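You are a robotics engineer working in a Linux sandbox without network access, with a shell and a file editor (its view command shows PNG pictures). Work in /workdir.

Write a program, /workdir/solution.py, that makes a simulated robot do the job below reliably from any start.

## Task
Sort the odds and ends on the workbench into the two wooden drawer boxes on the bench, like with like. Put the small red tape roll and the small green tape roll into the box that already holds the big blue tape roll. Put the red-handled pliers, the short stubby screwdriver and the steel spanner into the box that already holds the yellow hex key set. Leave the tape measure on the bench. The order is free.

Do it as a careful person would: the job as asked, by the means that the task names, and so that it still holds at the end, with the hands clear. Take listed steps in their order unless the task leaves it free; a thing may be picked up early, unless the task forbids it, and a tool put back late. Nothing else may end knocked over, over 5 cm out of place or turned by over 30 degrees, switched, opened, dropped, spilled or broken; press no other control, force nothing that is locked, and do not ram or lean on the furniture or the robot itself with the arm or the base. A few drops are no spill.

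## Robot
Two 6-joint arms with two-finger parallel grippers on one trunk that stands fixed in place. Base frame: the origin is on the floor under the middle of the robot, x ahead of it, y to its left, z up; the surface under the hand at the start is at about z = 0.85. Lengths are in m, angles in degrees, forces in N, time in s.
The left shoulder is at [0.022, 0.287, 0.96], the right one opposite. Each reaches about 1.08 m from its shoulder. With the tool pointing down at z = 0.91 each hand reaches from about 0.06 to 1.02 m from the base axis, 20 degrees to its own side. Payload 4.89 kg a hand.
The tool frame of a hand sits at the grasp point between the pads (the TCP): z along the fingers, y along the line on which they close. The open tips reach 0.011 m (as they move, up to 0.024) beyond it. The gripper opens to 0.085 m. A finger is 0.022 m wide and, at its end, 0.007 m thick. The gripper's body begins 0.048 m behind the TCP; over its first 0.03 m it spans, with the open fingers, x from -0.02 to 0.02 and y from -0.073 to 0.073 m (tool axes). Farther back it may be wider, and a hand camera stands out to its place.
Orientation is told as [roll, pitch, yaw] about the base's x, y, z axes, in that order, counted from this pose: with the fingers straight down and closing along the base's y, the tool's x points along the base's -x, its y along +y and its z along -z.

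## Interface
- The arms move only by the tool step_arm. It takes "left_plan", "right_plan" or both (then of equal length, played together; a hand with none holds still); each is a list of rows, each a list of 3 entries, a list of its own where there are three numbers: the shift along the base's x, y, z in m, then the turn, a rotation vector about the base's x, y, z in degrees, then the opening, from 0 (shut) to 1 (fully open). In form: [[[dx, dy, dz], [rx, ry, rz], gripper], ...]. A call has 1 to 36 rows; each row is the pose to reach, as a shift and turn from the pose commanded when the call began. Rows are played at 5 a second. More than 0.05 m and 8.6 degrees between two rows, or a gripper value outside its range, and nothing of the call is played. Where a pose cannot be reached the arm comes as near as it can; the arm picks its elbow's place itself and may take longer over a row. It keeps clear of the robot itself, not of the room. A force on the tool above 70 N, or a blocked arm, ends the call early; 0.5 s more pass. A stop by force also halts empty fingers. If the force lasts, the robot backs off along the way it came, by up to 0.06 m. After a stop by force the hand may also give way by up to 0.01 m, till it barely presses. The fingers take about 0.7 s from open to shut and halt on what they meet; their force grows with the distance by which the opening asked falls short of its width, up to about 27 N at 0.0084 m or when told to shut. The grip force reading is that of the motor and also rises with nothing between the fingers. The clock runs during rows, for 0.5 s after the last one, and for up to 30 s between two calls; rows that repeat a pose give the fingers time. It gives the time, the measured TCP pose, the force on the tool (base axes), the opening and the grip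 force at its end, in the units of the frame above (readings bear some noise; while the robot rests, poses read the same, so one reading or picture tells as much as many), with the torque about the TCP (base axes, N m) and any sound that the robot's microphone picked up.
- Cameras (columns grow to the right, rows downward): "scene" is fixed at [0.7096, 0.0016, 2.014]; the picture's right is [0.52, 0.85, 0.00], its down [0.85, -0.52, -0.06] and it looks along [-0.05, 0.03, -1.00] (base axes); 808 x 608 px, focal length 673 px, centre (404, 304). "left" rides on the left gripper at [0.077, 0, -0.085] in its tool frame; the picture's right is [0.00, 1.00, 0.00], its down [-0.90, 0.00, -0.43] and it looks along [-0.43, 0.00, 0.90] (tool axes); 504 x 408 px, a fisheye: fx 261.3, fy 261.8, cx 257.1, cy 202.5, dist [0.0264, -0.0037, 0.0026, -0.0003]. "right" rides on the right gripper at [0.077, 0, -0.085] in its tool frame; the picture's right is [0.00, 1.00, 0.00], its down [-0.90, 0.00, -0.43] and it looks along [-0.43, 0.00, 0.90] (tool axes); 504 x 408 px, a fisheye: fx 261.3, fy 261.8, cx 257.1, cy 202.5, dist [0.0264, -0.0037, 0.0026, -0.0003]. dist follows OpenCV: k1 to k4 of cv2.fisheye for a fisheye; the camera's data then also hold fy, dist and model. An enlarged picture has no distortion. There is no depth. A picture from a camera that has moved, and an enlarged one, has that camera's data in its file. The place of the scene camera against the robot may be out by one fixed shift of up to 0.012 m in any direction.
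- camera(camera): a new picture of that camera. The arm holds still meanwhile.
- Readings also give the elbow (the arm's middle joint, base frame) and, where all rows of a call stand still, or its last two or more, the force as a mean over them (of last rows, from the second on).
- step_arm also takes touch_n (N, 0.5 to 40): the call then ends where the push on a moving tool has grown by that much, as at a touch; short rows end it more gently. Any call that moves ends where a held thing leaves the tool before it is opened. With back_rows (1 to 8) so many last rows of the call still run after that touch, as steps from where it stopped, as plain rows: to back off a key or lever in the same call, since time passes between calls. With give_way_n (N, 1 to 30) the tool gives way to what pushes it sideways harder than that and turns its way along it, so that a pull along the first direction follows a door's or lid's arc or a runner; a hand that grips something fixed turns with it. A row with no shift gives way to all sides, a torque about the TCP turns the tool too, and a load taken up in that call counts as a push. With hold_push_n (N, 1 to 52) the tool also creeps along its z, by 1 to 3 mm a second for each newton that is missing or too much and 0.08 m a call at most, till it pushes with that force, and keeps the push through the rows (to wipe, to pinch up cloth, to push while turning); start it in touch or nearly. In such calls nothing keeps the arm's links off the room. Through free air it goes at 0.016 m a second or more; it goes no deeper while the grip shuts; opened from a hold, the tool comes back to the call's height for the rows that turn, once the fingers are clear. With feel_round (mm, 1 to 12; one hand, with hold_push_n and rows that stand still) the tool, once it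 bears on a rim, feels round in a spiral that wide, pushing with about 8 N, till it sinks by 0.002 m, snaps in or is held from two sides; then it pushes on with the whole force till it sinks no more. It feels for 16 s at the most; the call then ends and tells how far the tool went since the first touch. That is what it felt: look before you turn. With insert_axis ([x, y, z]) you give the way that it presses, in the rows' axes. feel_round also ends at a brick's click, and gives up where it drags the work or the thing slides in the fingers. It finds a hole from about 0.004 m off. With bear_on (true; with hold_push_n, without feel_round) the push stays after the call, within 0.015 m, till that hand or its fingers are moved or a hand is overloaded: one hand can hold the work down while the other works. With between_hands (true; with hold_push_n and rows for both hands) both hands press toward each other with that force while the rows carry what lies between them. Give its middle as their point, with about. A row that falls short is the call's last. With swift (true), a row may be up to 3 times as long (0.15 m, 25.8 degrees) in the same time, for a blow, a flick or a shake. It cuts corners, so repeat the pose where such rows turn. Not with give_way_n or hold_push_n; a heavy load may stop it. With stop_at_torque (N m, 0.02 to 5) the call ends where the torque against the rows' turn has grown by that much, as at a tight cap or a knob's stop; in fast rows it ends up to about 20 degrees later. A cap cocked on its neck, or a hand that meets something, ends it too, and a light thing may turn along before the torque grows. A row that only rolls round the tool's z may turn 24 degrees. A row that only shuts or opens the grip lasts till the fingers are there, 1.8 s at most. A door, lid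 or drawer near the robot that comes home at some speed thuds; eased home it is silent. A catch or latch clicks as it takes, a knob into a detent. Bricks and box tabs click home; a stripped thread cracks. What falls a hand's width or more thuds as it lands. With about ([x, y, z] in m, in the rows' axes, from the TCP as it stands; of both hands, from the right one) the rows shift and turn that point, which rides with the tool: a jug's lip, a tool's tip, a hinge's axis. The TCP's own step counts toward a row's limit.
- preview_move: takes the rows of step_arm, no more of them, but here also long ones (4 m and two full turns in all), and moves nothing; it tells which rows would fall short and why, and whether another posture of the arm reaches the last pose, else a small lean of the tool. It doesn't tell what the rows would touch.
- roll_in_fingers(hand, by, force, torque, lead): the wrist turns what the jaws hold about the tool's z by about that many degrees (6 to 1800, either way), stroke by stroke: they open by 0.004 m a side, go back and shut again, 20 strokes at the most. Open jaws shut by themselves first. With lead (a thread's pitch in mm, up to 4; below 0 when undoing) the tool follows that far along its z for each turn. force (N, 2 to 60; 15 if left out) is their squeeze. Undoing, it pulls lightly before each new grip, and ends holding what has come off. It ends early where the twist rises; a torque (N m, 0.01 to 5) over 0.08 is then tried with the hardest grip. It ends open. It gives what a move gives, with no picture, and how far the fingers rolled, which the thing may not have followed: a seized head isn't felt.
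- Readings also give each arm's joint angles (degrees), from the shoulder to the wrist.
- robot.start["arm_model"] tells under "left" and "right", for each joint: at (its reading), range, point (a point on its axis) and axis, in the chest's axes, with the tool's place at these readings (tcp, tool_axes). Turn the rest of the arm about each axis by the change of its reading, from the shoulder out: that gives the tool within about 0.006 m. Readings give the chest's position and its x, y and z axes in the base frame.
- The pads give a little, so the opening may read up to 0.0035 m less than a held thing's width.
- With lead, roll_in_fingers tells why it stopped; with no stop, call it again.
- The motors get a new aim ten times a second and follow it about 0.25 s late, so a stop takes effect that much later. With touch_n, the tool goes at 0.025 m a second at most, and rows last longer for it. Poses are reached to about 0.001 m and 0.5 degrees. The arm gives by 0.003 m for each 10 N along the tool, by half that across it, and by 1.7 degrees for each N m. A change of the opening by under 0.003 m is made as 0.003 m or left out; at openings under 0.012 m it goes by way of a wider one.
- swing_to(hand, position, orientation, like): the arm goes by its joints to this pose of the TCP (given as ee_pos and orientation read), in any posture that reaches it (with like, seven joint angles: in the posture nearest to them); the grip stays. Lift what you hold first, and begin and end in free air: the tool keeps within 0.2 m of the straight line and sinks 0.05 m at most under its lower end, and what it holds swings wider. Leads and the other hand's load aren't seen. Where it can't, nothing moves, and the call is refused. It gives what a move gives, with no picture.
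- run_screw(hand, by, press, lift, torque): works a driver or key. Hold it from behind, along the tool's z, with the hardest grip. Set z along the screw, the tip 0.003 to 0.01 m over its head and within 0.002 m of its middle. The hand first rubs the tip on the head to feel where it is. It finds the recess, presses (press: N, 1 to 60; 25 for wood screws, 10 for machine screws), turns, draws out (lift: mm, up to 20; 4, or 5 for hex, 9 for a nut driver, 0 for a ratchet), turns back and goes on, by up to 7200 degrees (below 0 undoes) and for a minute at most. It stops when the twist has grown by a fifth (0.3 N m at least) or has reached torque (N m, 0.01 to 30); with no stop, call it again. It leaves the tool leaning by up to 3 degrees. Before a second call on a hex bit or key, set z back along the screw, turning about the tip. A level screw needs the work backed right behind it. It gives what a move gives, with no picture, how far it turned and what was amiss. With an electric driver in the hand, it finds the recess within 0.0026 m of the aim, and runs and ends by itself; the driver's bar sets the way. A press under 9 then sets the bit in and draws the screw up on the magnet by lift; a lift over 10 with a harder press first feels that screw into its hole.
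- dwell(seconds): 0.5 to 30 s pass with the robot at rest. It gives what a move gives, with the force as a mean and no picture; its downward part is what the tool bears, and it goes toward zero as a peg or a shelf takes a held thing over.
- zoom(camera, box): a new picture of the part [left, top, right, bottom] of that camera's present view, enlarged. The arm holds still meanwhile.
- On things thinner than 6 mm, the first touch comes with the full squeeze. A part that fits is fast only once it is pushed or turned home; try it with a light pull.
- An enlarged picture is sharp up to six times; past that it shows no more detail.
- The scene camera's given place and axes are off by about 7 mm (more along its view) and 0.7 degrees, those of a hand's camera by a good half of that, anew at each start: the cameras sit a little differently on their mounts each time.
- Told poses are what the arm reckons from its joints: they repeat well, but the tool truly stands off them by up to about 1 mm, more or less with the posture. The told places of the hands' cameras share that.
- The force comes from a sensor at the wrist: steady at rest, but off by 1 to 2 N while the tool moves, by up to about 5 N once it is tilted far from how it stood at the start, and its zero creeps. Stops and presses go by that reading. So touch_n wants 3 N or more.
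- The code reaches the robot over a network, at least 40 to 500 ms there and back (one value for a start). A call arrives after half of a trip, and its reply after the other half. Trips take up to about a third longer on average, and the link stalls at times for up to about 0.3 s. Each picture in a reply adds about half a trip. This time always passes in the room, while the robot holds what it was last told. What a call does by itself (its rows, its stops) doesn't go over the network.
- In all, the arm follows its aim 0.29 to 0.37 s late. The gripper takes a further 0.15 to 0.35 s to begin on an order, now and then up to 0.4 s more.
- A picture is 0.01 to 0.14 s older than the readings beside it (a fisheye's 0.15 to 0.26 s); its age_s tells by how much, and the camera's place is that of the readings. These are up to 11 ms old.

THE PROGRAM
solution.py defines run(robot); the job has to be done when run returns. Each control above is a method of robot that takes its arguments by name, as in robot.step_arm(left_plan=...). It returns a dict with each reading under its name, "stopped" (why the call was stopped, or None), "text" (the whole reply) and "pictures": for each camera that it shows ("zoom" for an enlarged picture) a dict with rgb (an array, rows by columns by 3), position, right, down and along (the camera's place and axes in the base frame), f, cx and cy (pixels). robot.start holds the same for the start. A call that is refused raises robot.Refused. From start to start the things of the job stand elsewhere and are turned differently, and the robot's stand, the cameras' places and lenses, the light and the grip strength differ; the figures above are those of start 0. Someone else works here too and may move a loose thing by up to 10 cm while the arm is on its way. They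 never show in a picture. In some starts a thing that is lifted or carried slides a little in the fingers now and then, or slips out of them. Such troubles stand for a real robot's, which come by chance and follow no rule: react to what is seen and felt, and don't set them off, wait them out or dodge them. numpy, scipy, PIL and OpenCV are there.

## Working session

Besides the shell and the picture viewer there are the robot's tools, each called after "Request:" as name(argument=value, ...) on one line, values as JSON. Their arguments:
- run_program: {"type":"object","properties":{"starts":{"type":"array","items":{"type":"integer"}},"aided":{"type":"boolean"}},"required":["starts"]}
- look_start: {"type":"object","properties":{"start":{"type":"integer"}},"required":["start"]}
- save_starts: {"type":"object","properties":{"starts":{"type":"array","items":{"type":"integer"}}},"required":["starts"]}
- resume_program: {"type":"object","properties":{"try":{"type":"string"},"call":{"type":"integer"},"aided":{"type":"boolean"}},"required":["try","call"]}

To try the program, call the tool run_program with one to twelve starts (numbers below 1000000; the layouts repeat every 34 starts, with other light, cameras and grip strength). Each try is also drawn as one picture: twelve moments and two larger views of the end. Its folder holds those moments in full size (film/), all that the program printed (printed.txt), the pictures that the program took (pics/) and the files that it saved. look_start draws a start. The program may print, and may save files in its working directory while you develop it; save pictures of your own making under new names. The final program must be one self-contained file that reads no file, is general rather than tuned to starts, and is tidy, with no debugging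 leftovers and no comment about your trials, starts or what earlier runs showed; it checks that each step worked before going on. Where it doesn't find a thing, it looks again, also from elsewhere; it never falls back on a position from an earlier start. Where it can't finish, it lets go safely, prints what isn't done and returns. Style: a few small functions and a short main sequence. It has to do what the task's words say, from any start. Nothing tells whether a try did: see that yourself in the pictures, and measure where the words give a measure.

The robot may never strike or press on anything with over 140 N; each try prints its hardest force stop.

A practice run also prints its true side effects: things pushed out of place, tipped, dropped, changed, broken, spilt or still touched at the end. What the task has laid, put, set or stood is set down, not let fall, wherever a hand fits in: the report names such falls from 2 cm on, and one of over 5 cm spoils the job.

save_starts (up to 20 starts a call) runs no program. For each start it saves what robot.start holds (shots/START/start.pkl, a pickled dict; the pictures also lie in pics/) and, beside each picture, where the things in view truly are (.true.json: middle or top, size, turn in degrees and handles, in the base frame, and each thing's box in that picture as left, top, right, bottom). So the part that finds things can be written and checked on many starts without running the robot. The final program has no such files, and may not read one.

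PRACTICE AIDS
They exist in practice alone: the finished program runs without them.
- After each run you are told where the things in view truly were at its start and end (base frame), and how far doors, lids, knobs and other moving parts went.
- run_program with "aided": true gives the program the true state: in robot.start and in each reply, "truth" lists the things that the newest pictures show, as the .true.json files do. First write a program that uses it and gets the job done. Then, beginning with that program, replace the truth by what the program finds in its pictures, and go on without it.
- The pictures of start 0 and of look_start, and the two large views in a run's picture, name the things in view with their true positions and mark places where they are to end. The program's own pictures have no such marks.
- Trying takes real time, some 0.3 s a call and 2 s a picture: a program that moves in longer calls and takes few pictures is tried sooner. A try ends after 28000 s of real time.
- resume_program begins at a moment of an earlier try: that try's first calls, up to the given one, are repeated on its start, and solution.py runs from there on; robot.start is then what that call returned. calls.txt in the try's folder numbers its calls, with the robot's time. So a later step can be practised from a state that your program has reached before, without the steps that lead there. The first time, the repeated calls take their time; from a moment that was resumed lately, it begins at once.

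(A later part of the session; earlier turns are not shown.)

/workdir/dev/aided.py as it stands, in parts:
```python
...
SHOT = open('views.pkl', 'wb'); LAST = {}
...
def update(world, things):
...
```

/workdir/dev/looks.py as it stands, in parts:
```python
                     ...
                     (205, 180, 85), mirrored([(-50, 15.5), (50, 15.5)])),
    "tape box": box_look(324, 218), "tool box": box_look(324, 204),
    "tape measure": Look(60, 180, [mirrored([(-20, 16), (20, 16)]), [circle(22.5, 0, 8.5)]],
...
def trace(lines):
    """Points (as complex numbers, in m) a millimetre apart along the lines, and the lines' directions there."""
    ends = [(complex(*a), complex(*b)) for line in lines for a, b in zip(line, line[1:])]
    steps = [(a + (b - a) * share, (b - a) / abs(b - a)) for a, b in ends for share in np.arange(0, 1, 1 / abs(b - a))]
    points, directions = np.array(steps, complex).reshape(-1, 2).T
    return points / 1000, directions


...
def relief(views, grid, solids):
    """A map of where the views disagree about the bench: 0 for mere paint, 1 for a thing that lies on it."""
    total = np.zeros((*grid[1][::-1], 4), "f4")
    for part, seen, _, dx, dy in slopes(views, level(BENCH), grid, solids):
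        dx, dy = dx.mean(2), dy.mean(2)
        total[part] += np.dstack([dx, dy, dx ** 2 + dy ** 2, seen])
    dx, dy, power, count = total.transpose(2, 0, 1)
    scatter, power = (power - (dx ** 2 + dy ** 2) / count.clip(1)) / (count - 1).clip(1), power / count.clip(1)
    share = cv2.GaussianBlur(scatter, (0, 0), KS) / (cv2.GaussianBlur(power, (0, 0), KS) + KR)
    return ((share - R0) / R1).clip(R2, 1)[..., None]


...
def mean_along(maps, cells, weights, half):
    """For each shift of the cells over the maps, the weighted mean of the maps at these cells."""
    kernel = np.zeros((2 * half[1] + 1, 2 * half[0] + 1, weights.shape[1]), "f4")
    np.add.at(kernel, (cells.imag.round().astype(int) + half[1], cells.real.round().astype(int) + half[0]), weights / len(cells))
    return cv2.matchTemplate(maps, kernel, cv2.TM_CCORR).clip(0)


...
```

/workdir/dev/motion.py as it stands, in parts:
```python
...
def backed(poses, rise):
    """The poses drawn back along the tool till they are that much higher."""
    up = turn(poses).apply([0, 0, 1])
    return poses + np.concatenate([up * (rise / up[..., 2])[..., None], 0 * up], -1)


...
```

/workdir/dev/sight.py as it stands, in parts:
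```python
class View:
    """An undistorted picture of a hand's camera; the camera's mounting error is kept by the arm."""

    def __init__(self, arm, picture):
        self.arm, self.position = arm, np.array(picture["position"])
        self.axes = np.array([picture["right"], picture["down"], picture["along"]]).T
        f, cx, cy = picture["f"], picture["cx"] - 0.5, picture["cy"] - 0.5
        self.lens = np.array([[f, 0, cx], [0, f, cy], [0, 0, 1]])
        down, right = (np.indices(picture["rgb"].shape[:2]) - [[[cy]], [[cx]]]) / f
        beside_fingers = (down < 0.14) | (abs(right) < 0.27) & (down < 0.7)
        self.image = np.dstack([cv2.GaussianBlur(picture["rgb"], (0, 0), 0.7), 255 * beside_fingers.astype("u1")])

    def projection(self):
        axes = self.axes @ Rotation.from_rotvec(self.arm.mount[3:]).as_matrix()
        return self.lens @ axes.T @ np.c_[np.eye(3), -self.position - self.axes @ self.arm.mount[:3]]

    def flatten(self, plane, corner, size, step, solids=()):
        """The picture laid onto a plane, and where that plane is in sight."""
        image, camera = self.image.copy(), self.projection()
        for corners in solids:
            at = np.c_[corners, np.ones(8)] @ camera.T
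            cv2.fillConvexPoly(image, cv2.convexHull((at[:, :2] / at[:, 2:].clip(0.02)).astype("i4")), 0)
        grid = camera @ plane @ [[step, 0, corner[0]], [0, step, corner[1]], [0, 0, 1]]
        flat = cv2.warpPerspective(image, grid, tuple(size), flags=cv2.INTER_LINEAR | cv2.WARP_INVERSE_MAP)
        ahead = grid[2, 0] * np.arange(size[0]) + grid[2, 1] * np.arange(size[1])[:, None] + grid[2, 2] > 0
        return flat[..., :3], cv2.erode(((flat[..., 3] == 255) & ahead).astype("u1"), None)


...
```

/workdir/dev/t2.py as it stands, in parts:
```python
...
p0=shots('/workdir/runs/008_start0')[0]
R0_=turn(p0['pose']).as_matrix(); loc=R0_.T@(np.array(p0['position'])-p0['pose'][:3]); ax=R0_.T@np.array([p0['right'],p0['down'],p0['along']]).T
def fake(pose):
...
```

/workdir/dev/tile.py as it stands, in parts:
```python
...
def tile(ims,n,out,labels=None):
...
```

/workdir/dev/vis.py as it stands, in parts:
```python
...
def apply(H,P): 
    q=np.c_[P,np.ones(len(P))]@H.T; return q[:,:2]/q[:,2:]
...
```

```bash
mkdir -p /workdir/dev/p && cd /workdir/dev/p && cat > 1head.py <<'E'
"""Sorts the tape rolls and the hand tools on the workbench into the two drawer boxes.

The hand cameras survey the bench, and drawn outlines of the things are matched against all their views at once.
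Each grasp and each placing is searched in a block model of the scene and ends on touch; a new survey checks it.

Lengths are in m (in the tables of shapes in mm) and angles in degrees. A pose is x, y, z, roll, pitch, yaw.
The world maps the name of each thing that was found to its x, y, base height and yaw.
"""
import itertools
from collections import namedtuple

import cv2
import numpy as np
from scipy.optimize import least_squares
from scipy.spatial.transform import Rotation

BENCH, FLOOR, CARRY = 0.85, 0.856, 0.995  # heights of the bench, of the boxes' floors and of a travelling hand
BENCH_MIDDLE, BENCH_HALF = (0.73, -0.11), (0.35, 0.61)  # the part of the bench that is searched
OPEN = 0.085
BLOCKED = 100  # the cost from which on a motion is ruled out
MAX_TRIES = 5
SHOULDER = {"left": (0.06, 0.42, 0.96), "right": (0.06, -0.42, 0.96)}
PARK = {"left": (0.40, 0.36, 1.25, 0, 0, 0), "right": (0.40, -0.52, 1.2, 0, 0, 0)}
SURVEY = {
    "right": [(.53, -.58, 1.1, 0, 0, 0), (.53, -.43, 1.1, 0, 0, 0), (.53, -.28, 1.1, 0, 0, 0),
              (.53, -.13, 1.1, 0, 0, 0), (.68, -.07, 1.1, 0, -16, 0), (.68, -.22, 1.1, 0, -16, 0),
              (.68, -.24, 1.1, 0, 0, -65), (.68, -.37, 1.1, 0, -16, 0), (.68, -.44, 1.1, 0, 0, 65),
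              (.68, -.52, 1.1, 0, -16, 0)],
    "left": [(.52, .27, 1.17, 0, 0, 0), (.66, .27, 1.2, 0, -10, 0), (.66, .14, 1.2, 0, -10, 0),
             (.66, 0, 1.2, 0, -10, 0), (.68, -.12, 1.1, 0, -16, 0), (.64, -.03, 1.1, 0, 0, -65),
             (.53, 0, 1.1, 0, 0, 0), (.53, .15, 1.1, 0, 0, 0)]}
SURVEY_SHIFTS = [(0, 0, 0, 0, 0, 0), (-.05, -.06, 0, 0, 6, 20)]
CONTENT = {"tape box": "blue tape", "tool box": "hex keys"}

# box: where the thing belongs; slots: where in it the hand had best stand; along: where on its axis it may be taken;
# width, opening: the gap of the fingers on it and on their way to it; raised: of the fingertips over the bench;
# roll, pitches: how the hand may lean in the grasp; lean: by how much roll and pitch may change till it is set down
Job = namedtuple("Job", "box slots along width opening raised roll pitches lean")
JOBS = {
    "red tape": Job("tape box", [(-.052, -.047)], (0, 0), .062, .082, .002, 8, (0, 15, 25, 34), (12, 14)),
    "green tape": Job("tape box", [(-.052, .033)], (0, 0), .062, .082, .002, 8, (0, 15, 25, 34), (12, 14)),
    "screwdriver": Job("tool box", [(-.105, -.056), (.035, -.056)], (-.034, -.016), .035, .055, .005, 25, (0, 12, 25), (32, 12)),
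    "spanner": Job("tool box", [(-.035, .058)], (-.04, .04), .012, .032, -.0008, 7, (0, 8, 18), (22, 5)),
    "pliers": Job("tool box", [(-.035, .002)], (-.02, 0), .051, OPEN, .002, 10, (0, 10, 22), (12, 5))}


class Setback(Exception):
    """A step did not work as planned."""


def turn(pose):
    return Rotation.from_euler("xyz", np.asarray(pose, float)[..., 3:], degrees=True)


def spin(xy, yaw):
    c, s = np.cos(np.radians(yaw)), np.sin(np.radians(yaw))
    xy = np.asarray(xy)
    return np.stack([c * xy[..., 0] - s * xy[..., 1], s * xy[..., 0] + c * xy[..., 1]], -1)


def wrap(angle, period=360):
    return (angle + period / 2) % period - period / 2


def is_in(world, box, place):
    return box in world and (abs(spin(place[:2] - world[box][:2], -world[box][3])) < (0.15, 0.09)).all()


E
cat > 2shapes.py <<'E'
# ---- What the things are like


def walls(length, width):
    return [block for side in (1, -1) for block in (Block(side * (length - 9) / 2, 0, 4.5, width / 2, 0, 80),
                                                    Block(0, side * (width - 15) / 2, length / 2, 7.5, 0, 80))]


def circle(x, y, radius):
    return spin([radius, 0], np.arange(0, 361, 15)) + (x, y)


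def mirrored(*lines):
    return [np.array(line) * (1, side) for line in lines for side in (1, -1)]


def roll_look(height, colour, outer, inner):
    return Look(0.4, height, 0, [[circle(0, 0, outer), circle(0, 0, inner)]], colour, [circle(0, 0, (outer + inner) / 2)])


def box_look(length, width):
    rims = (length / 2, width / 2), (length / 2 - 8.5, width / 2 - 14.5)
    sides = mirrored(*[[(-x, y), (x, y)] for x, y in rims])
    ends = [[(x * end, -y), (x * end, y)] for x, y in rims for end in (1, -1)]
    return Look(0.2, 80, 15, [sides, ends])


def pliers_look(spread):
    """The wider the pliers gape, the nearer to their joint lies the origin, by which they are taken."""
    outside = [(-85, 23), (-80, 27), (-45, 27.5), (-20, 25.5), (0, 23), (10, 22.5), (16, 18), (34, 11)]
    inside = [(-85, 23), (-85, 17), (-80, 14), (-45, 14.5), (-20, 12.5), (0, 9), (10, 6.5), (16, 9), (33, 3)]
    jaw, handle = [(45, -12), (70, -12), (87, -5.5)], [(-80, 20.5), (-50, 21), (-20, 19.5), (0, 16.5), (8, 15)]
    *edges, fill = [spin(np.subtract(line, (42, 0)), -spread / 2) + (42 - 0.7 * spread, 0) for line in (outside, inside, jaw, handle)]
    return Look(0.35, 10, 180, [[edge * (1, side) for edge in edges] for side in (1, -1)], (175, 65, 65), mirrored(fill))


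# An upright block: its middle, half its length and width, the radius that rounds it off, its top and its bottom.
Block = namedtuple("Block", "x y length width rounding top bottom", defaults=[-500])
SOLID = {
    "blue tape": [Block(0, 0, 0, 0, 56, 31)], "tape box": walls(324, 218),
    "hex keys": [Block(0, 0, 53, 19, 0, 34)], "tool box": walls(324, 204),
    "cabinet": [Block(0, 0, 167, 360, 0, 59), Block(0, 0, 167, 360, 0, 660, 340), Block(20, 0, 147, 360, 0, 660)]
    + [Block(0, y, 167, 10, 0, 660) for y in (350, 110, -98, -350)],
    "tape measure": [Block(2, 0, 31, 16, 5, 67)],
    "red tape": [Block(0, 0, 0, 0, 31, 19)], "green tape": [Block(0, 0, 0, 0, 31, 19)],
    "pliers": [Block(-33, 0, 46, 20, 7, 16), Block(54, 0, 27, 6, 6, 13)],
    "spanner": [Block(-10, 0, 56, 3, 4, 6), Block(-77, 0, 0, 0, 10, 9), Block(73, 0, 0, 0, 15, 8)],
    "screwdriver": [Block(-23, 0, 11, 0, 17, 33), Block(25, 0, 19, 0, 3, 33)]}

# A thing as seen from above: the least score that counts as a find, the height of its outline, how far it may be
# turned, the parts of the outline (each of them has to show), its colour and lines that run within that colour.
Look = namedtuple("Look", "least height turns parts colour fill", defaults=[None, []])
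LOOKS = {
    "blue tape": [roll_look(31, (54, 88, 162), 56, 41)], "tape box": [box_look(324, 218)],
    "hex keys": [Look(0.45, 34, 90, [mirrored([(-52, 13), (52, 13), (52, 18), (-52, 18), (-52, 13)])],
                      (205, 180, 85), mirrored([(-50, 15.5), (50, 15.5)]))],
    "tool box": [box_look(324, 204)],
    "tape measure": [Look(0.45, 60, 180, [mirrored([(-20, 16), (20, 16)]), [circle(22.5, 0, 8.5)]],
                          (68, 68, 68), mirrored([(-22, 9), (10, 9), (10, 3), (-22, 3)]))],
    "red tape": [roll_look(19, (180, 60, 60), 31, 19.5)], "green tape": [roll_look(19, (62, 126, 70), 31, 19.5)],
    "pliers": [pliers_look(spread) for spread in range(0, 46, 9)],
    "spanner": [Look(0.22, 4, 180, [mirrored([(-66, 5.5), (0, 6.2), (40, 7.5), (60, 10)]),
                                    [circle(-76.5, 0, 10.3), circle(-76.5, 0, 6.8), circle(74.5, 0, 6.5)[6:19],
                                     circle(73.5, 0, 14.5)[2:10], circle(73.5, 0, 14.5)[15:23]]])],
    "screwdriver": [Look(0.3, 16, 180, [mirrored([(-50, 0), (-49, 10), (-42, 17), (-22, 17), (-6, 12.5), (1, 13), (4, 10), (4, 3)]),
                                        mirrored([(6, 2.7), (44, 2.7), (47, 0)])],
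                         (54, 54, 54), mirrored([(-44, 4), (-40, 11), (-22, 11), (-2, 7)], [(-40, 3), (-2, 2)]))]}
LOOSE = ["tape measure", "red tape", "green tape", "pliers", "spanner", "screwdriver"]  # the plainest to see come first
SHELF_EDGE = Look(0.2, 39, 6, [[[(0, -200), (0, 200)]]], (205, 160, 105), [[(8, -200), (8, 200)]])
CABINET_FRONT = Look(0.25, 0, 0, [[[(y + side, 65), (y + side, 150)] for y in (350, 110, -98) for side in (10, -10)]
                                  + [[(-300, 39), (340, 39), (340, 0), (360, 0), (360, 65)]]])


def blocks(world, skip=None):
    """Rows of x, y, yaw, half length, half width, rounding, top, bottom and whether it must never be touched."""
    return np.reshape([(*spin(part[:2], yaw) + (x, y), yaw, *part[2:5], *part[5:] + z, name not in JOBS)
                       for name, (x, y, z, yaw) in world.items() if name != skip
                       for part in np.array(SOLID[name]) / 1000], (-1, 9))


E
cat > 3see.py <<'E'
# ---- Seeing


class View:
    """An undistorted picture of a hand's camera; the camera's mounting error is kept by the arm."""

    def __init__(self, arm, picture):
        self.arm, self.position = arm, np.array(picture["position"])
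        self.axes = np.array([picture["right"], picture["down"], picture["along"]]).T
        f, cx, cy = picture["f"], picture["cx"] - 0.5, picture["cy"] - 0.5
        self.lens = np.array([[f, 0, cx], [0, f, cy], [0, 0, 1]])
        down, right = (np.indices(picture["rgb"].shape[:2]) - [[[cy]], [[cx]]]) / f
        beside_fingers = (down < 0.14) | (abs(right) < 0.27) & (down < 0.7)
        self.image = np.dstack([cv2.GaussianBlur(picture["rgb"], (0, 0), 0.7), 255 * beside_fingers.astype("u1")])

    def projection(self):
        axes = self.axes @ Rotation.from_rotvec(self.arm.mount[3:]).as_matrix()
        return self.lens @ axes.T @ np.c_[np.eye(3), -self.position - self.axes @ self.arm.mount[:3]]

    def flatten(self, plane, origin, size, step, screens=()):
        """The picture laid onto a grid on a plane, and where neither fingers nor screens hide that plane."""
        image, camera = self.image.copy(), self.projection()
        for corners in screens:
            at = np.c_[corners, np.ones(8)] @ camera.T
            cv2.fillConvexPoly(image, cv2.convexHull((at[:, :2] / at[:, 2:].clip(0.02)).astype("i4")), 0)
        grid = camera @ plane @ [[step, 0, origin[0]], [0, step, origin[1]], [0, 0, 1]]
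        flat = cv2.warpPerspective(image, grid, tuple(size), flags=cv2.INTER_LINEAR | cv2.WARP_INVERSE_MAP)
        ahead = grid[2, 0] * np.arange(size[0]) + grid[2, 1] * np.arange(size[1])[:, None] + grid[2, 2] > 0
        return flat[..., :3], cv2.erode(((flat[..., 3] == 255) & ahead).astype("u1"), None)


def level(z):
    """The level plane at that height, as a matrix from its x, y, 1 to x, y, z, 1."""
    return np.array([[1, 0, 0], [0, 1, 0], [0, 0, z], [0, 0, 1]])


def shared_marks(views):
    """For each two views that overlap, the pixels at which they show the same marks on the bench."""
    origin, size, plane = np.subtract(BENCH_MIDDLE, BENCH_HALF), (2000 * np.array(BENCH_HALF)).astype(int), level(BENCH)
    flats = [(view, cv2.cvtColor(rgb, cv2.COLOR_RGB2GRAY), seen)
             for view in views for rgb, seen in [view.flatten(plane, origin, size, 0.001)]]
    for (a, first, in_first), (b, second, in_second) in itertools.combinations(flats, 2):
        shared = cv2.erode(in_first & in_second, np.ones((21, 21)))
        marks = cv2.goodFeaturesToTrack(first, 40, 0.05, 15, mask=shared) if shared.sum() > 5000 else None
        if marks is not None:
            moved, found, _ = cv2.calcOpticalFlowPyrLK(first, second, marks, None, winSize=(17, 17), maxLevel=2)
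            if found.any():
                yield [(view, cv2.perspectiveTransform(at[found[:, 0] > 0] * 0.001 + origin, view.projection() @ plane))
                       for view, at in ((a, marks), (b, moved))]


def calibrate(arms, views):
    """Finds the cameras' mounting errors: those with which all views agree on the bench's pattern."""
    pairs = list(shared_marks(views))

    def misfit(mounts):
        for arm, mount in zip(arms.values(), mounts.reshape(2, 6)):
            arm.mount = mount
        back = {view: np.linalg.inv((view.projection() @ level(BENCH))) for view in views}
        apart = [cv2.perspectiveTransform(p, back[a]) - cv2.perspectiveTransform(q, back[b]) for (a, p), (b, q) in pairs]
        return np.concatenate([100 * mounts] + [1000 * gap.ravel() for gap in apart])
    mounts = np.zeros(12)
    for scale in (3, 0.5):
        mounts = least_squares(misfit, mounts, loss="cauchy", f_scale=scale, x_scale=0.005).x
    misfit(mounts)


def slopes(views, plane, grid, screens):
    """For each view: the part of the grid that it covers, where it sees, its log colours and their gradients."""
    for view in views:
        rgb, seen = view.flatten(plane, *grid, screens)
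        left, top, width, height = cv2.boundingRect(seen)
        if width:
            part = np.s_[top:top + height, left:left + width]
            logs, seen = np.log(rgb[part] + np.float32(15)), seen[part][..., None]
            yield part, seen, logs, cv2.Sobel(logs, -1, 1, 0) * seen, cv2.Sobel(logs, -1, 0, 1) * seen


def relief(views, grid, screens):
    """A map of where the views disagree about the bench: 0 for mere paint, 1 for a thing that lies on it."""
    total = np.zeros((*grid[1][::-1], 4), "f4")
    for part, seen, _, dx, dy in slopes(views, level(BENCH), grid, screens):
        dx, dy = dx.mean(2), dy.mean(2)
        total[part] += np.dstack([dx, dy, dx ** 2 + dy ** 2, seen])
    dx, dy, power, count = total.transpose(2, 0, 1)
    scatter, power = (power - (dx ** 2 + dy ** 2) / count.clip(1)) / (count - 1).clip(1), power / count.clip(1)
    share = cv2.GaussianBlur(scatter, (0, 0), 2) / (cv2.GaussianBlur(power, (0, 0), 2) + 0.05)
    return ((share - 0.05) / 0.25).clip(0, 1)[..., None]


def evidence(views, colour, plane, grid, screens):
    """Maps of the plane, averaged over the views: edges (by their doubled angle) and likeness to the colour."""
    total = np.zeros((*grid[1][::-1], 4), "f4")
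    hue_and_light = np.array([[3, -3, 0], [0, 3, -3], [0.5, 0.5, 0.5]])
    for part, seen, logs, dx, dy in slopes(views, plane, grid, screens):
        xx, yy, xy = (cv2.transform(product, np.ones((1, 3))) for product in (dx * dx, dy * dy, dx * dy))
        off = cv2.transform(logs - np.log(np.add(colour or 0, 15), dtype="f4"), hue_and_light)
        tint = np.exp(-cv2.transform(off * off, np.ones((1, 3)))) * seen[..., 0]
        total[part] += np.dstack([(xx - yy) / (xx + yy + 0.5), 2 * xy / (xx + yy + 0.5), tint, seen])
    return total[..., :3] / total[..., 3:].clip(1)


def trace(lines):
    """Points (as complex numbers, in m) a millimetre apart along the lines, and the lines' directions there."""
    ends = [(complex(*a), complex(*b)) for line in lines for a, b in zip(line, line[1:])]
    steps = [(a + (b - a) * share, (b - a) / abs(b - a)) for a, b in ends for share in np.arange(0, 1, 1 / abs(b - a))]
    points, directions = np.array(steps, complex).reshape(-1, 2).T
    return points / 1000, directions


def mean_along(maps, cells, weights, half):
    """For each shift of the cells over the maps, the weighted mean of the maps at these cells."""
    kernel = np.zeros((2 * half[1] + 1, 2 * half[0] + 1, weights.shape[1]), "f4")
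    at = cells.imag.round().astype(int) + half[1], cells.real.round().astype(int) + half[0]
    np.add.at(kernel, at, weights / len(cells))
    return cv2.matchTemplate(maps, kernel, cv2.TM_CCORR).clip(0)


def match(views, look, plane, guess, reach, step, screens=(), raised=False):
    """The best score of the look on the plane within reach of the guess, and the x, y and yaw that give it."""
    parts, (fill, _) = [trace(lines) for lines in look.parts], trace(look.fill)
    points = np.concatenate([fill] + [outline for outline, _ in parts]) / step
    yaws = guess[2] + np.linspace(-reach[2], reach[2], 2 * int(np.ceil(reach[2] * abs(points).max() / 90)) + 1)
    spins = np.exp(1j * np.radians(yaws))
    swept = np.outer(spins, points)
    half = np.array([abs(swept.real).max(), abs(swept.imag).max()], int) + 2
    room = np.ceil(np.divide(reach[:2], step)).astype(int)
    grid = guess[:2] - (room + half) * step, 4 * (room + half) + 1, step / 2
    maps = cv2.pyrDown(evidence(views, look.colour, plane, grid, screens) * (relief(views, grid, screens) if raised else 1))
    found = []
    for yaw, spun in zip(yaws, spins):
        scores = [mean_along(maps[..., :2], outline * spun / step, (-(heading * spun) ** 2)[:, None].view(float), half)
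                  for outline, heading in parts]
        if look.colour:
            scores.append(mean_along(maps[..., 2], fill * spun / step, np.ones((len(fill), 1)), half))
        _, score, _, cell = cv2.minMaxLoc(np.prod(scores, 0))
        found.append((score ** (1 / len(scores)), (*(guess[:2] + (cell - room) * step), wrap(yaw))))
    return max(found)


def screens_of(world):
    """The corners of all blocks that stand on the bench, grown a little."""
    signs = np.array(list(itertools.product((-1, 1), repeat=3)))
    return [np.c_[spin(signs[:, :2] * (np.array([length, width]) + 0.8 * rounding + 0.003), yaw) + (x, y),
                  np.where(signs[:, 2] > 0, min(top, 1.1), BENCH)]
            for x, y, yaw, length, width, rounding, top, bottom, _ in blocks(world) if bottom < BENCH]


def find(views, world, name, middle=BENCH_MIDDLE, half=BENCH_HALF):
    """Enters the thing into the world if the views show it, apart from the things that are in there already."""
    screens = screens_of(world)
    score, rough, look = max(((*match(views, look, level(BENCH + look.height / 1000), (*middle, 0), (*half, look.turns),
                                      0.003, screens, raised=True), look) for look in LOOKS[name]), key=lambda find: find[0])
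    if score >= look.least:
        z = FLOOR if name in LOOSE and any(is_in(world, box, rough) for box in CONTENT) else BENCH
        _, (x, y, yaw) = match(views, look, level(z + look.height / 1000), rough, (0.008, 0.008, min(look.turns, 6)), 0.001, screens)
        world[name] = np.array([x, y, z, yaw])


def find_cabinet(views, world):
    """Finds the front edge of the cabinet's lowest shelf, then the uprights along it."""
    edge_score, (x, y, yaw) = match(views, SHELF_EDGE, level(BENCH + SHELF_EDGE.height / 1000), (0.9, -0.45, 0), (0.15, 0, SHELF_EDGE.turns), 0.001)
    front = np.array([[*spin([0, 1], yaw), 0, 0], [0, 0, 1, 0], [x, y, BENCH, 1]]).T
    front_score, (along, _, _) = match(views, CABINET_FRONT, front, (0, 0, 0), (0.3, 0.002, 0), 0.002)
    if edge_score >= SHELF_EDGE.least and front_score >= CABINET_FRONT.least:
        world["cabinet"] = np.r_[spin([0.167, along], yaw) + (x, y), BENCH, yaw]


def find_fixtures(views):
    """The cabinet, and each box by what it already holds; nothing unless all of them are found."""
    world = {}
    for box, content in CONTENT.items():
        find(views, world, content)
        if content in world:
            find(views, world, box, world[content][:2], (0.12, 0.06))
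    find_cabinet(views, world)
    return world if set(world) == set(SOLID) - set(LOOSE) else {}


E
cat > 4plan.py <<'E'
# ---- Planning


def tip_reach(width):
    """How far the fingertips reach beyond the TCP at that opening."""
    return np.sqrt(0.057 ** 2 - (width / 2 - 0.0063) ** 2) - 0.033


def hand_balls(width):
    """The hand at that opening as balls (x, y, z, radius), placed as for a hand that points down."""
    y, z = width / 2, -tip_reach(width)
    joint, knuckle = np.array([.008, y + .018, z + .052, .012]), np.array([.008, .056, .063 + .3 * width, .012])
    finger = np.array([(.007, y + .004, z + .004, .004), (.005, y + .006, z + .016, .007), (.005, y + .006, z + .032, .007),
                       joint, (joint + knuckle) / 2, knuckle])
    body = [(0, -.022, .075, .025), (0, .022, .075, .025), (.042, 0, .1, .022), (-.08, 0, .1, .023),
            (0, 0, .125, .042), (0, 0, .17, .044), (0, 0, .23, .05), (0, 0, .28, .05)]
    return np.vstack([finger * (i, j, 1, 1) for i in (1, -1) for j in (1, -1)] + [body])


def loaded_balls(world, name, grasp):
    """The balls of a hand that is just open enough to let go of the thing, and those of the thing in that grasp."""
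    x, y, z, yaw = world[name]
    balls = [hand_balls(JOBS[name].width + 0.009)]
    for cx, cy, length, width, rounding, height, _ in np.array(SOLID[name]) / 1000:
        radius = min(rounding, height / 2)
        if length == 0:
            rim = spin([rounding - radius, 0], np.arange(0, 360, 45))
        else:
            rim = np.array([(a, b) for a in np.linspace(-length, length, 4) for b in {-width, width}])
        points = np.c_[spin(rim + (cx, cy), yaw) + (x, y), np.full(len(rim), z + height / 2)]
        balls.append(np.c_[turn(grasp).inv().apply(points - grasp[:3]), np.full(len(rim), radius)])
    return np.vstack(balls)


def wrist(side, poses):
    """For each pose: three points on the arm's wrist, and how much is left of its reach and its last joint's range."""
    up = turn(poses).apply([0, 0, 1])
    centre = poses[:, :3] + 0.242 * up - SHOULDER[side]
    sign = 1 if side == "left" else -1
    heading = np.arctan2(centre[:, 1], centre[:, 0]) + sign * np.arcsin(0.134 / np.hypot(*centre[:, :2].T).clip(0.2))
    across = np.c_[-np.sin(heading), np.cos(heading), 0 * heading]
    ahead = np.cross(across, up)
    inner = centre - 0.1 * ahead / np.linalg.norm(ahead, axis=1, keepdims=True)
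    slack = np.minimum(0.812 - np.linalg.norm(inner + sign * 0.134 * across, axis=1),
                       (165 - abs(poses[:, 5] - np.degrees(heading))) / 1000)
    return np.stack([inner + sign * out * across for out in (0, 0.075, 0.146)], 1) + SHOULDER[side], slack


def obstacles(world, skip):
    """The blocks of the other things, and one that bars the crowded side of the bench beyond the boxes."""
    edge = max(world[box][1] for box in CONTENT) + 0.128
    return np.r_[blocks(world, skip), [(1, edge + 0.5, 0, 0.65, 0.5, 0, 1.18, 0, True)]]


def outside(a, b):
    """The signed distance from a right-angled corner, given those from its two sides."""
    return np.sqrt(a.clip(0) ** 2 + b.clip(0) ** 2) + np.maximum(a, b).clip(None, 0)


def gaps(side, poses, balls, solids):
    """For each pose: the gap between the arm and each block, and what is left of the arm's range."""
    joints, slack = wrist(side, poses)
    at = np.concatenate([poses[:, None, :3] + balls[:, :3] @ turn(poses).as_matrix().transpose(0, 2, 1), joints], 1)
    x, y, z = np.ascontiguousarray(at.transpose(2, 1, 0), "f4")
    radius = np.r_[balls[:, 3], .052, .045, .047].astype("f4")[:, None]
    gap = []
    for cx, cy, yaw, length, width, rounding, top, bottom, _ in solids.astype("f4"):
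        c, s = np.cos(np.radians(yaw)), np.sin(np.radians(yaw))
        beside = outside(abs(c * (x - cx) + s * (y - cy)) - length, abs(c * (y - cy) - s * (x - cx)) - width)
        gap.append((outside(beside - rounding, np.maximum(z - top, bottom - z)) - radius).min(0))
    return np.array(gap).T, slack


def risk(side, paths, balls, solids):
    """A cost for each path that grows as it comes near a block or the end of the arm's range."""
    gap, slack = gaps(side, paths.reshape(-1, 6), balls, solids)
    gap, slack = gap.reshape(*paths.shape[:2], -1).min(1), slack.reshape(paths.shape[:2]).min(1)
    hard = solids[:, -1] > 0
    least = np.minimum(gap[:, hard].min(1) - 0.004, slack)
    return (((1 - gap / np.where(hard, 0.02, 0.012)).clip(0) ** 2) @ np.where(hard, 6, 1.5)
            + (1 - slack / 0.01).clip(0, 1) ** 2 + (least < 0) * (BLOCKED - 1000 * least))


def search(cost, poses, low, high):
    """The least cost and its pose, by a random search that closes in on the best parameters between the bounds."""
    rng, low, high = np.random.default_rng(0), np.array(low, float), np.array(high, float)
    tries = rng.uniform(low, high, (600 * len(low), len(low)))
    for spread in (.15, .1, .06, .04, .02, .01, 0):
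        costs = cost(tries, poses(tries))
        best = tries[np.argsort(costs)[:30]]
        tries = np.r_[best, best.repeat(12, 0) + rng.normal(0, spread, (360, len(low))) * (high - low)].clip(low, high)
    return costs.min(), poses(best)[0]


def backed(poses, rise):
    """The poses drawn back along the tool till they are that much higher."""
    up = turn(poses).apply([0, 0, 1])
    return poses + np.concatenate([up * (rise / up[..., 2])[..., None], 0 * up], -1)


def hover(poses):
    return backed(poses, CARRY - poses[..., 2])


def approach(poses):
    return poses[:, None] + np.array([0, .2, .5, 1])[:, None] * (hover(poses) - poses)[:, None]


def plan_pick(side, world, name, pitch):
    """The cost and pose of the best grasp at that pitch, with the open fingertips touching the ground."""
    job, (x, y, z, yaw) = JOBS[name], world[name]
    balls, solids = hand_balls(job.opening), obstacles(world, name)

    def poses(parameters):
        along, roll, heading = parameters.T
        if not name.endswith("tape"):
            heading = wrap(yaw + 180 * np.round((heading - yaw) / 180))
        pose = np.c_[np.zeros((len(along), 3)), roll, 0 * roll + pitch, heading]
        axes = turn(pose).as_matrix()
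        pose[:, 2] = z + tip_reach(job.opening) * axes[:, 2, 2] + abs(axes[:, 2, :2]) @ (0.011, job.opening / 2 + 0.007)
        rise = (pose[:, 2] - z - SOLID[name][0].top / 2000) / axes[:, 2, 2]
        pose[:, :2] = (x, y) + spin(np.c_[along, 0 * along], yaw) + axes[:, :2, 2] * rise[:, None]
        return pose

    def cost(parameters, pose):
        return (risk(side, approach(pose), balls, solids) + abs(pose[:, 3]) / job.roll + abs(pitch) / max(job.pitches)
                + 0.5 * (pose[:, 5] / 180) ** 2 + ((parameters[:, 0] - np.mean(job.along)) / 0.03) ** 2)
    return search(cost, poses, (job.along[0], -job.roll, -180), (job.along[1], job.roll, 180))


def plan_place(side, world, name, grasp, in_box):
    """The cost and pose of the best placing for that grasp: in the thing's box, or else in the open on the bench."""
    job, balls, solids = JOBS[name], loaded_balls(world, name, grasp), obstacles(world, name)
    if in_box:
        (x, y, _, yaw), half, slots, ground = world[job.box], (0.13, 0.075), job.slots, FLOOR
    else:
        (x, y, yaw), half, slots, ground = (0.6, -0.1, 0), (0.08, 0.15), [(0, 0)], BENCH

    def poses(parameters):
        pose = np.c_[(x, y) + spin(parameters[:, :2], yaw), np.zeros(len(parameters)), grasp[3:5] + parameters[:, 2:4], parameters[:, 4]]
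        pose[:, 2] = ground - (turn(pose).as_matrix()[:, 2] @ balls[:, :3].T - balls[:, 3]).min(1)
        return pose

    def cost(parameters, pose):
        off_slot = (((parameters[:, None, :2] - slots) / (0.05, 0.015)) ** 2).sum(2).min(1)
        askew = (in_box and job.box == "tool box") * (wrap(pose[:, 5] - yaw, 180) / 15) ** 2
        return (risk(side, approach(pose), balls, solids) + ((parameters[:, 2:4] / job.lean) ** 2).sum(1)
                + off_slot + askew + 0.3 * (pose[:, 5] / 180) ** 2)
    limit = np.r_[half, job.lean, 170]
    return search(cost, poses, -limit, limit)


def plan(world, name):
    """The best hand and grasp, and whether that gets the thing into its box or only to a better place to take it."""
    least, best = BLOCKED, None
    for pitch, sign, side in itertools.product(JOBS[name].pitches, (1, -1), SHOULDER):
        price, grasp = plan_pick(side, world, name, sign * pitch)
        for in_box, detour in ((True, 0), (False, 8)):
            if price + detour < least:
                total = price + detour + plan_place(side, world, name, grasp, in_box)[0]
                if total < least:
                    least, best = total, (side, grasp, in_box)
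    if best is None:
        raise Setback("there is no room for a hand to take it")
    return best


def route(side, world, name, start, goal, balls):
    """The stops of the best way to the goal: straight, or drawn towards the open middle of the bench."""
    hub = np.array([0.58, 0.25 * SHOULDER[side][1]])
    shares = np.array(list(itertools.product((0, .2, .4, .7, 1), repeat=2)))
    stops = np.tile(np.array([start, start, goal, goal], float), (len(shares), 1, 1))
    stops[:, 1:3, :2] += shares[..., None] * (hub - stops[:, 1:3, :2])
    paths = np.concatenate(np.linspace(stops[:, :-1], stops[:, 1:], 15, axis=2).swapaxes(0, 1), 1)
    solids = obstacles(world, name)
    cost = (risk(side, paths, balls, solids) + risk(side, paths[:, 18:27], balls + (0, 0, 0, 0.02), solids).clip(None, 3)
            + np.linalg.norm(np.diff(stops[..., :3], axis=1), axis=2).sum(1))
    return stops[cost.argmin(), 1:]


E
cat > 5act.py <<'E'
# ---- Acting


class Arm:
    def __init__(self, robot, side):
        self.robot, self.side, self.opening, self.mount = robot, side, OPEN, np.zeros(6)
        self.read(robot.start)

    def read(self, reply):
        self.pose = np.r_[reply[self.side + "_ee_pos"], reply[self.side + "_orientation"]]
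        self.width = reply[self.side + "_width"]

    def is_at(self, pose):
        return np.linalg.norm(self.pose[:3] - pose[:3]) < 0.005 and (turn(self.pose) * turn(pose).inv()).magnitude() < 0.05

    def play(self, path, **options):
        """Moves through the poses in one call; tells why it was stopped, if it was."""
        turns = (turn(path) * turn(self.pose).inv()).as_rotvec(degrees=True)
        rows = [[list(pose[:3] - self.pose[:3]), list(by), self.opening / OPEN] for pose, by in zip(path, turns)]
        try:
            reply = self.robot.step_arm(**{self.side + "_plan": rows}, **options)
        except self.robot.Refused as why:
            raise Setback(why) from why
        self.read(reply)
        return reply["stopped"]

    def path(self, stops, pace):
        path = [self.pose]
        for stop in np.array(stops, float):
            rows = max(np.linalg.norm(stop[:3] - path[-1][:3]) / pace, abs(stop[3:] - path[-1][3:]).sum() / 7.5)
            path += list(np.linspace(path[-1], stop, int(rows) + 2)[1:])
        return np.array(path[1:] + path[-1:])

    def move(self, *stops, pace=0.04):
        path = self.path(stops, pace)
        for part in np.split(path, range(22, len(path), 22)):
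            stopped = self.play(np.r_[part, part[-1:]])
            if stopped or not self.is_at(part[-1]):
                raise Setback(stopped or f"the {self.side} hand fell short of its goal")

    def lower(self, goal, margin):
        """Goes down along the tool till it touches, slowly within the margin; tells how far above the goal that is."""
        for height, pace in ((margin, 0.02), (-margin, 0.0012)):
            if self.play(self.path([backed(goal, height)], pace), touch_n=4):
                break
        return self.pose[2] - goal[2]

    def rise(self):
        if self.pose[2] < CARRY - 0.005:
            self.move(hover(self.pose), pace=0.015)

    def grip(self, opening):
        self.opening = min(opening, OPEN)
        self.play(np.array([self.pose] * 3))

    def holds(self):
        """Whether the fingers were told to shut and something keeps them apart."""
        if self.opening == 0:
            self.grip(0)
        return self.opening == 0 and self.width > 0.003

    def look(self):
        return View(self, self.robot.zoom(camera=self.side, box=[132, 50, 382, 300])["pictures"]["zoom"])


def park(arm, world):
    if not arm.is_at(PARK[arm.side]):
        stops = route(arm.side, world, None, arm.pose, PARK[arm.side], hand_balls(OPEN)) if world else [PARK[arm.side]]
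        arm.move(*stops)


def survey(arms, world, shift):
    """Views of the whole bench, taken by one hand after the other."""
    views = []
    for side, poses in SURVEY.items():
        for arm in arms.values():
            park(arm, world)
        for pose in poses:
            arms[side].move(np.add(pose, shift))
            views.append(arms[side].look())
    return views


def inspect(arms, world):
    """Brings the world up to date; where a thing is not found, looks again from elsewhere."""
    views = []
    for shift in SURVEY_SHIFTS:
        views += survey(arms, world, shift)
        if not world:
            calibrate(arms, views)
            world.update(find_fixtures(views))
        if world:
            for name in LOOSE:
                world.pop(name, None)
            for name in LOOSE:
                find(views, world, name)
        if set(world) == set(SOLID):
            return


def pick(arm, world, name, grasp):
    """Takes the thing; gives the pose in which the fingers closed on it."""
    job = JOBS[name]
    arm.move(*route(arm.side, world, None, arm.pose, hover(grasp), hand_balls(OPEN)))
    arm.grip(job.opening)
    if abs(arm.lower(grasp, 0.007)) > 0.004:
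        raise Setback("the fingers did not get down beside it")
    rise = job.raised + tip_reach(job.width) - tip_reach(job.opening)
    if rise > 0.0005:
        arm.move(backed(arm.pose, rise))
    arm.grip(0)
    if abs(arm.width - job.width) > 0.008:
        raise Setback("the fingers did not close on it")
    return arm.pose


def carry(arm, world, name, grasp, place):
    """Carries the held thing to the place and lowers it till it touches; tells how far too high that is."""
    arm.rise()
    arm.move(*route(arm.side, world, name, arm.pose, hover(place), loaded_balls(world, name, grasp)), pace=0.03)
    return arm.lower(place, 0.012)


def let_go(arm):
    """Opens just enough to be free of the thing, and all the way once the hand is drawn back."""
    if arm.opening == 0:
        arm.grip(arm.width + 0.009)
    arm.rise()
    arm.grip(OPEN)


def transfer(arms, world, name):
    """Moves the thing into its box; one that can't be set down there goes back to where it lay."""
    side, grasp, in_box = plan(world, name)
    arm = arms[side]
    for other in arms.values():
        if other is not arm:
            park(other, world)
    try:
        grasp = pick(arm, world, name, grasp)
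        try:
            price, place = plan_place(side, world, name, grasp, in_box)
            if price >= BLOCKED or carry(arm, world, name, grasp, place) > 0.018:
                raise Setback("it could not be set down")
        except Setback:
            if arm.holds():
                carry(arm, world, name, grasp, grasp)
            raise
    finally:
        let_go(arm)


def is_sorted(world, name):
    return name in world and is_in(world, JOBS[name].box, world[name])


def sort_things(arms, world):
    """Transfers one thing after the other and looks anew after each, till all are sorted or out of tries."""
    tries = dict.fromkeys(JOBS, 0)
    while True:
        inspect(arms, world)
        waiting = [name for name in JOBS if name in world and not is_sorted(world, name) and tries[name] < MAX_TRIES]
        if not waiting:
            return
        name = min(waiting, key=lambda name: tries[name] // 2)
        tries[name] += 1
        try:
            transfer(arms, world, name)
        except Setback as why:
            print(f"{name}: {why}")


def run(robot):
    arms, world = {side: Arm(robot, side) for side in SHOULDER}, {}
    try:
        sort_things(arms, world)
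        for arm in arms.values():
            park(arm, world)
    except Setback as why:
        print(f"stopped: {why}")
    for name, job in JOBS.items():
        if not is_sorted(world, name):
            print(f"not done: the {name} was not seen in the box with the {CONTENT[job.box]}")
E
cat > ../spy.py <<'E'


# ---- DEV logging
import pickle, time
np.set_printoptions(precision=4, suppress=True, linewidth=250)
LOG = open('log.txt', 'w'); SHOT = open('views.pkl', 'wb')
def log(*a): print(*a, file=LOG, flush=True)
class Spy:
    def __init__(s, robot): s.robot, s.start, s.n, s.Refused = robot, robot.start, 0, robot.Refused
    def step_arm(s, **k):
        r = s.robot.step_arm(**k); side = 'left' if 'left_plan' in k else 'right'; s.n += 1
        if r[side + '_ee_pos'][2] < 1.05 or r['stopped']:
            log(f"  #{s.n} t={r['time']} {side[0]} n={len(k[side + '_plan'])} {'touch ' if 'touch_n' in k else ''}at", r[side + '_ee_pos'], r[side + '_orientation'], 'w', r[side + '_width'], 'F', r[side + '_ft_force'], (r['stopped'] or '')[:90])
        return r
    def zoom(s, **k):
        s.n += 1; r = s.robot.zoom(**k); p = dict(r['pictures']['zoom'])
        p.update(hand=k['camera'], tag=SURV[0], truth=r.get('truth'), call=s.n); pickle.dump(p, SHOT); SHOT.flush()
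        return r
SURV = [0]; SCORES = []
_run, _inspect, _match, _find, _plan, _plan_place, _lower = run, inspect, match, find, plan, plan_place, Arm.lower
def match(*a, **k):
    r = _match(*a, **k); SCORES.append(round(r[0], 2)); return r
def find(views, world, name, *a):
    SCORES.clear(); _find(views, world, name, *a); log('   found', name, world.get(name), SCORES)
def inspect(arms, world):
    t = time.process_time(); log('SURVEY', SURV[0], 'call', arms['left'].robot.n); _inspect(arms, world); SURV[0] += 1; log('   cabinet', world.get('cabinet'), 'cpu', round(time.process_time() - t, 1))
def plan(world, name):
    t = time.process_time(); log('=====', name); r = _plan(world, name); log('   plan', r, 'cpu', round(time.process_time() - t, 1)); return r
def lower(self, goal, margin):
    r = _lower(self, goal, margin); log('   lower to', goal, 'early', round(r, 4)); return r
Arm.lower = lower
def run(robot):
    _run(Spy(robot))
E
cd /workdir/dev && cat p/[1-5]*.py > final.py && python -c "import final" && wc final.py && awk 'length>120' final.py | wc -l; du -sh /workdir/runs; df -h /workdir | tail -1
```

```text
  690  4841 35072 final.py
14
1.1G	/workdir/runs
/dev/vda        252G  2.5G   79G   4% /
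```

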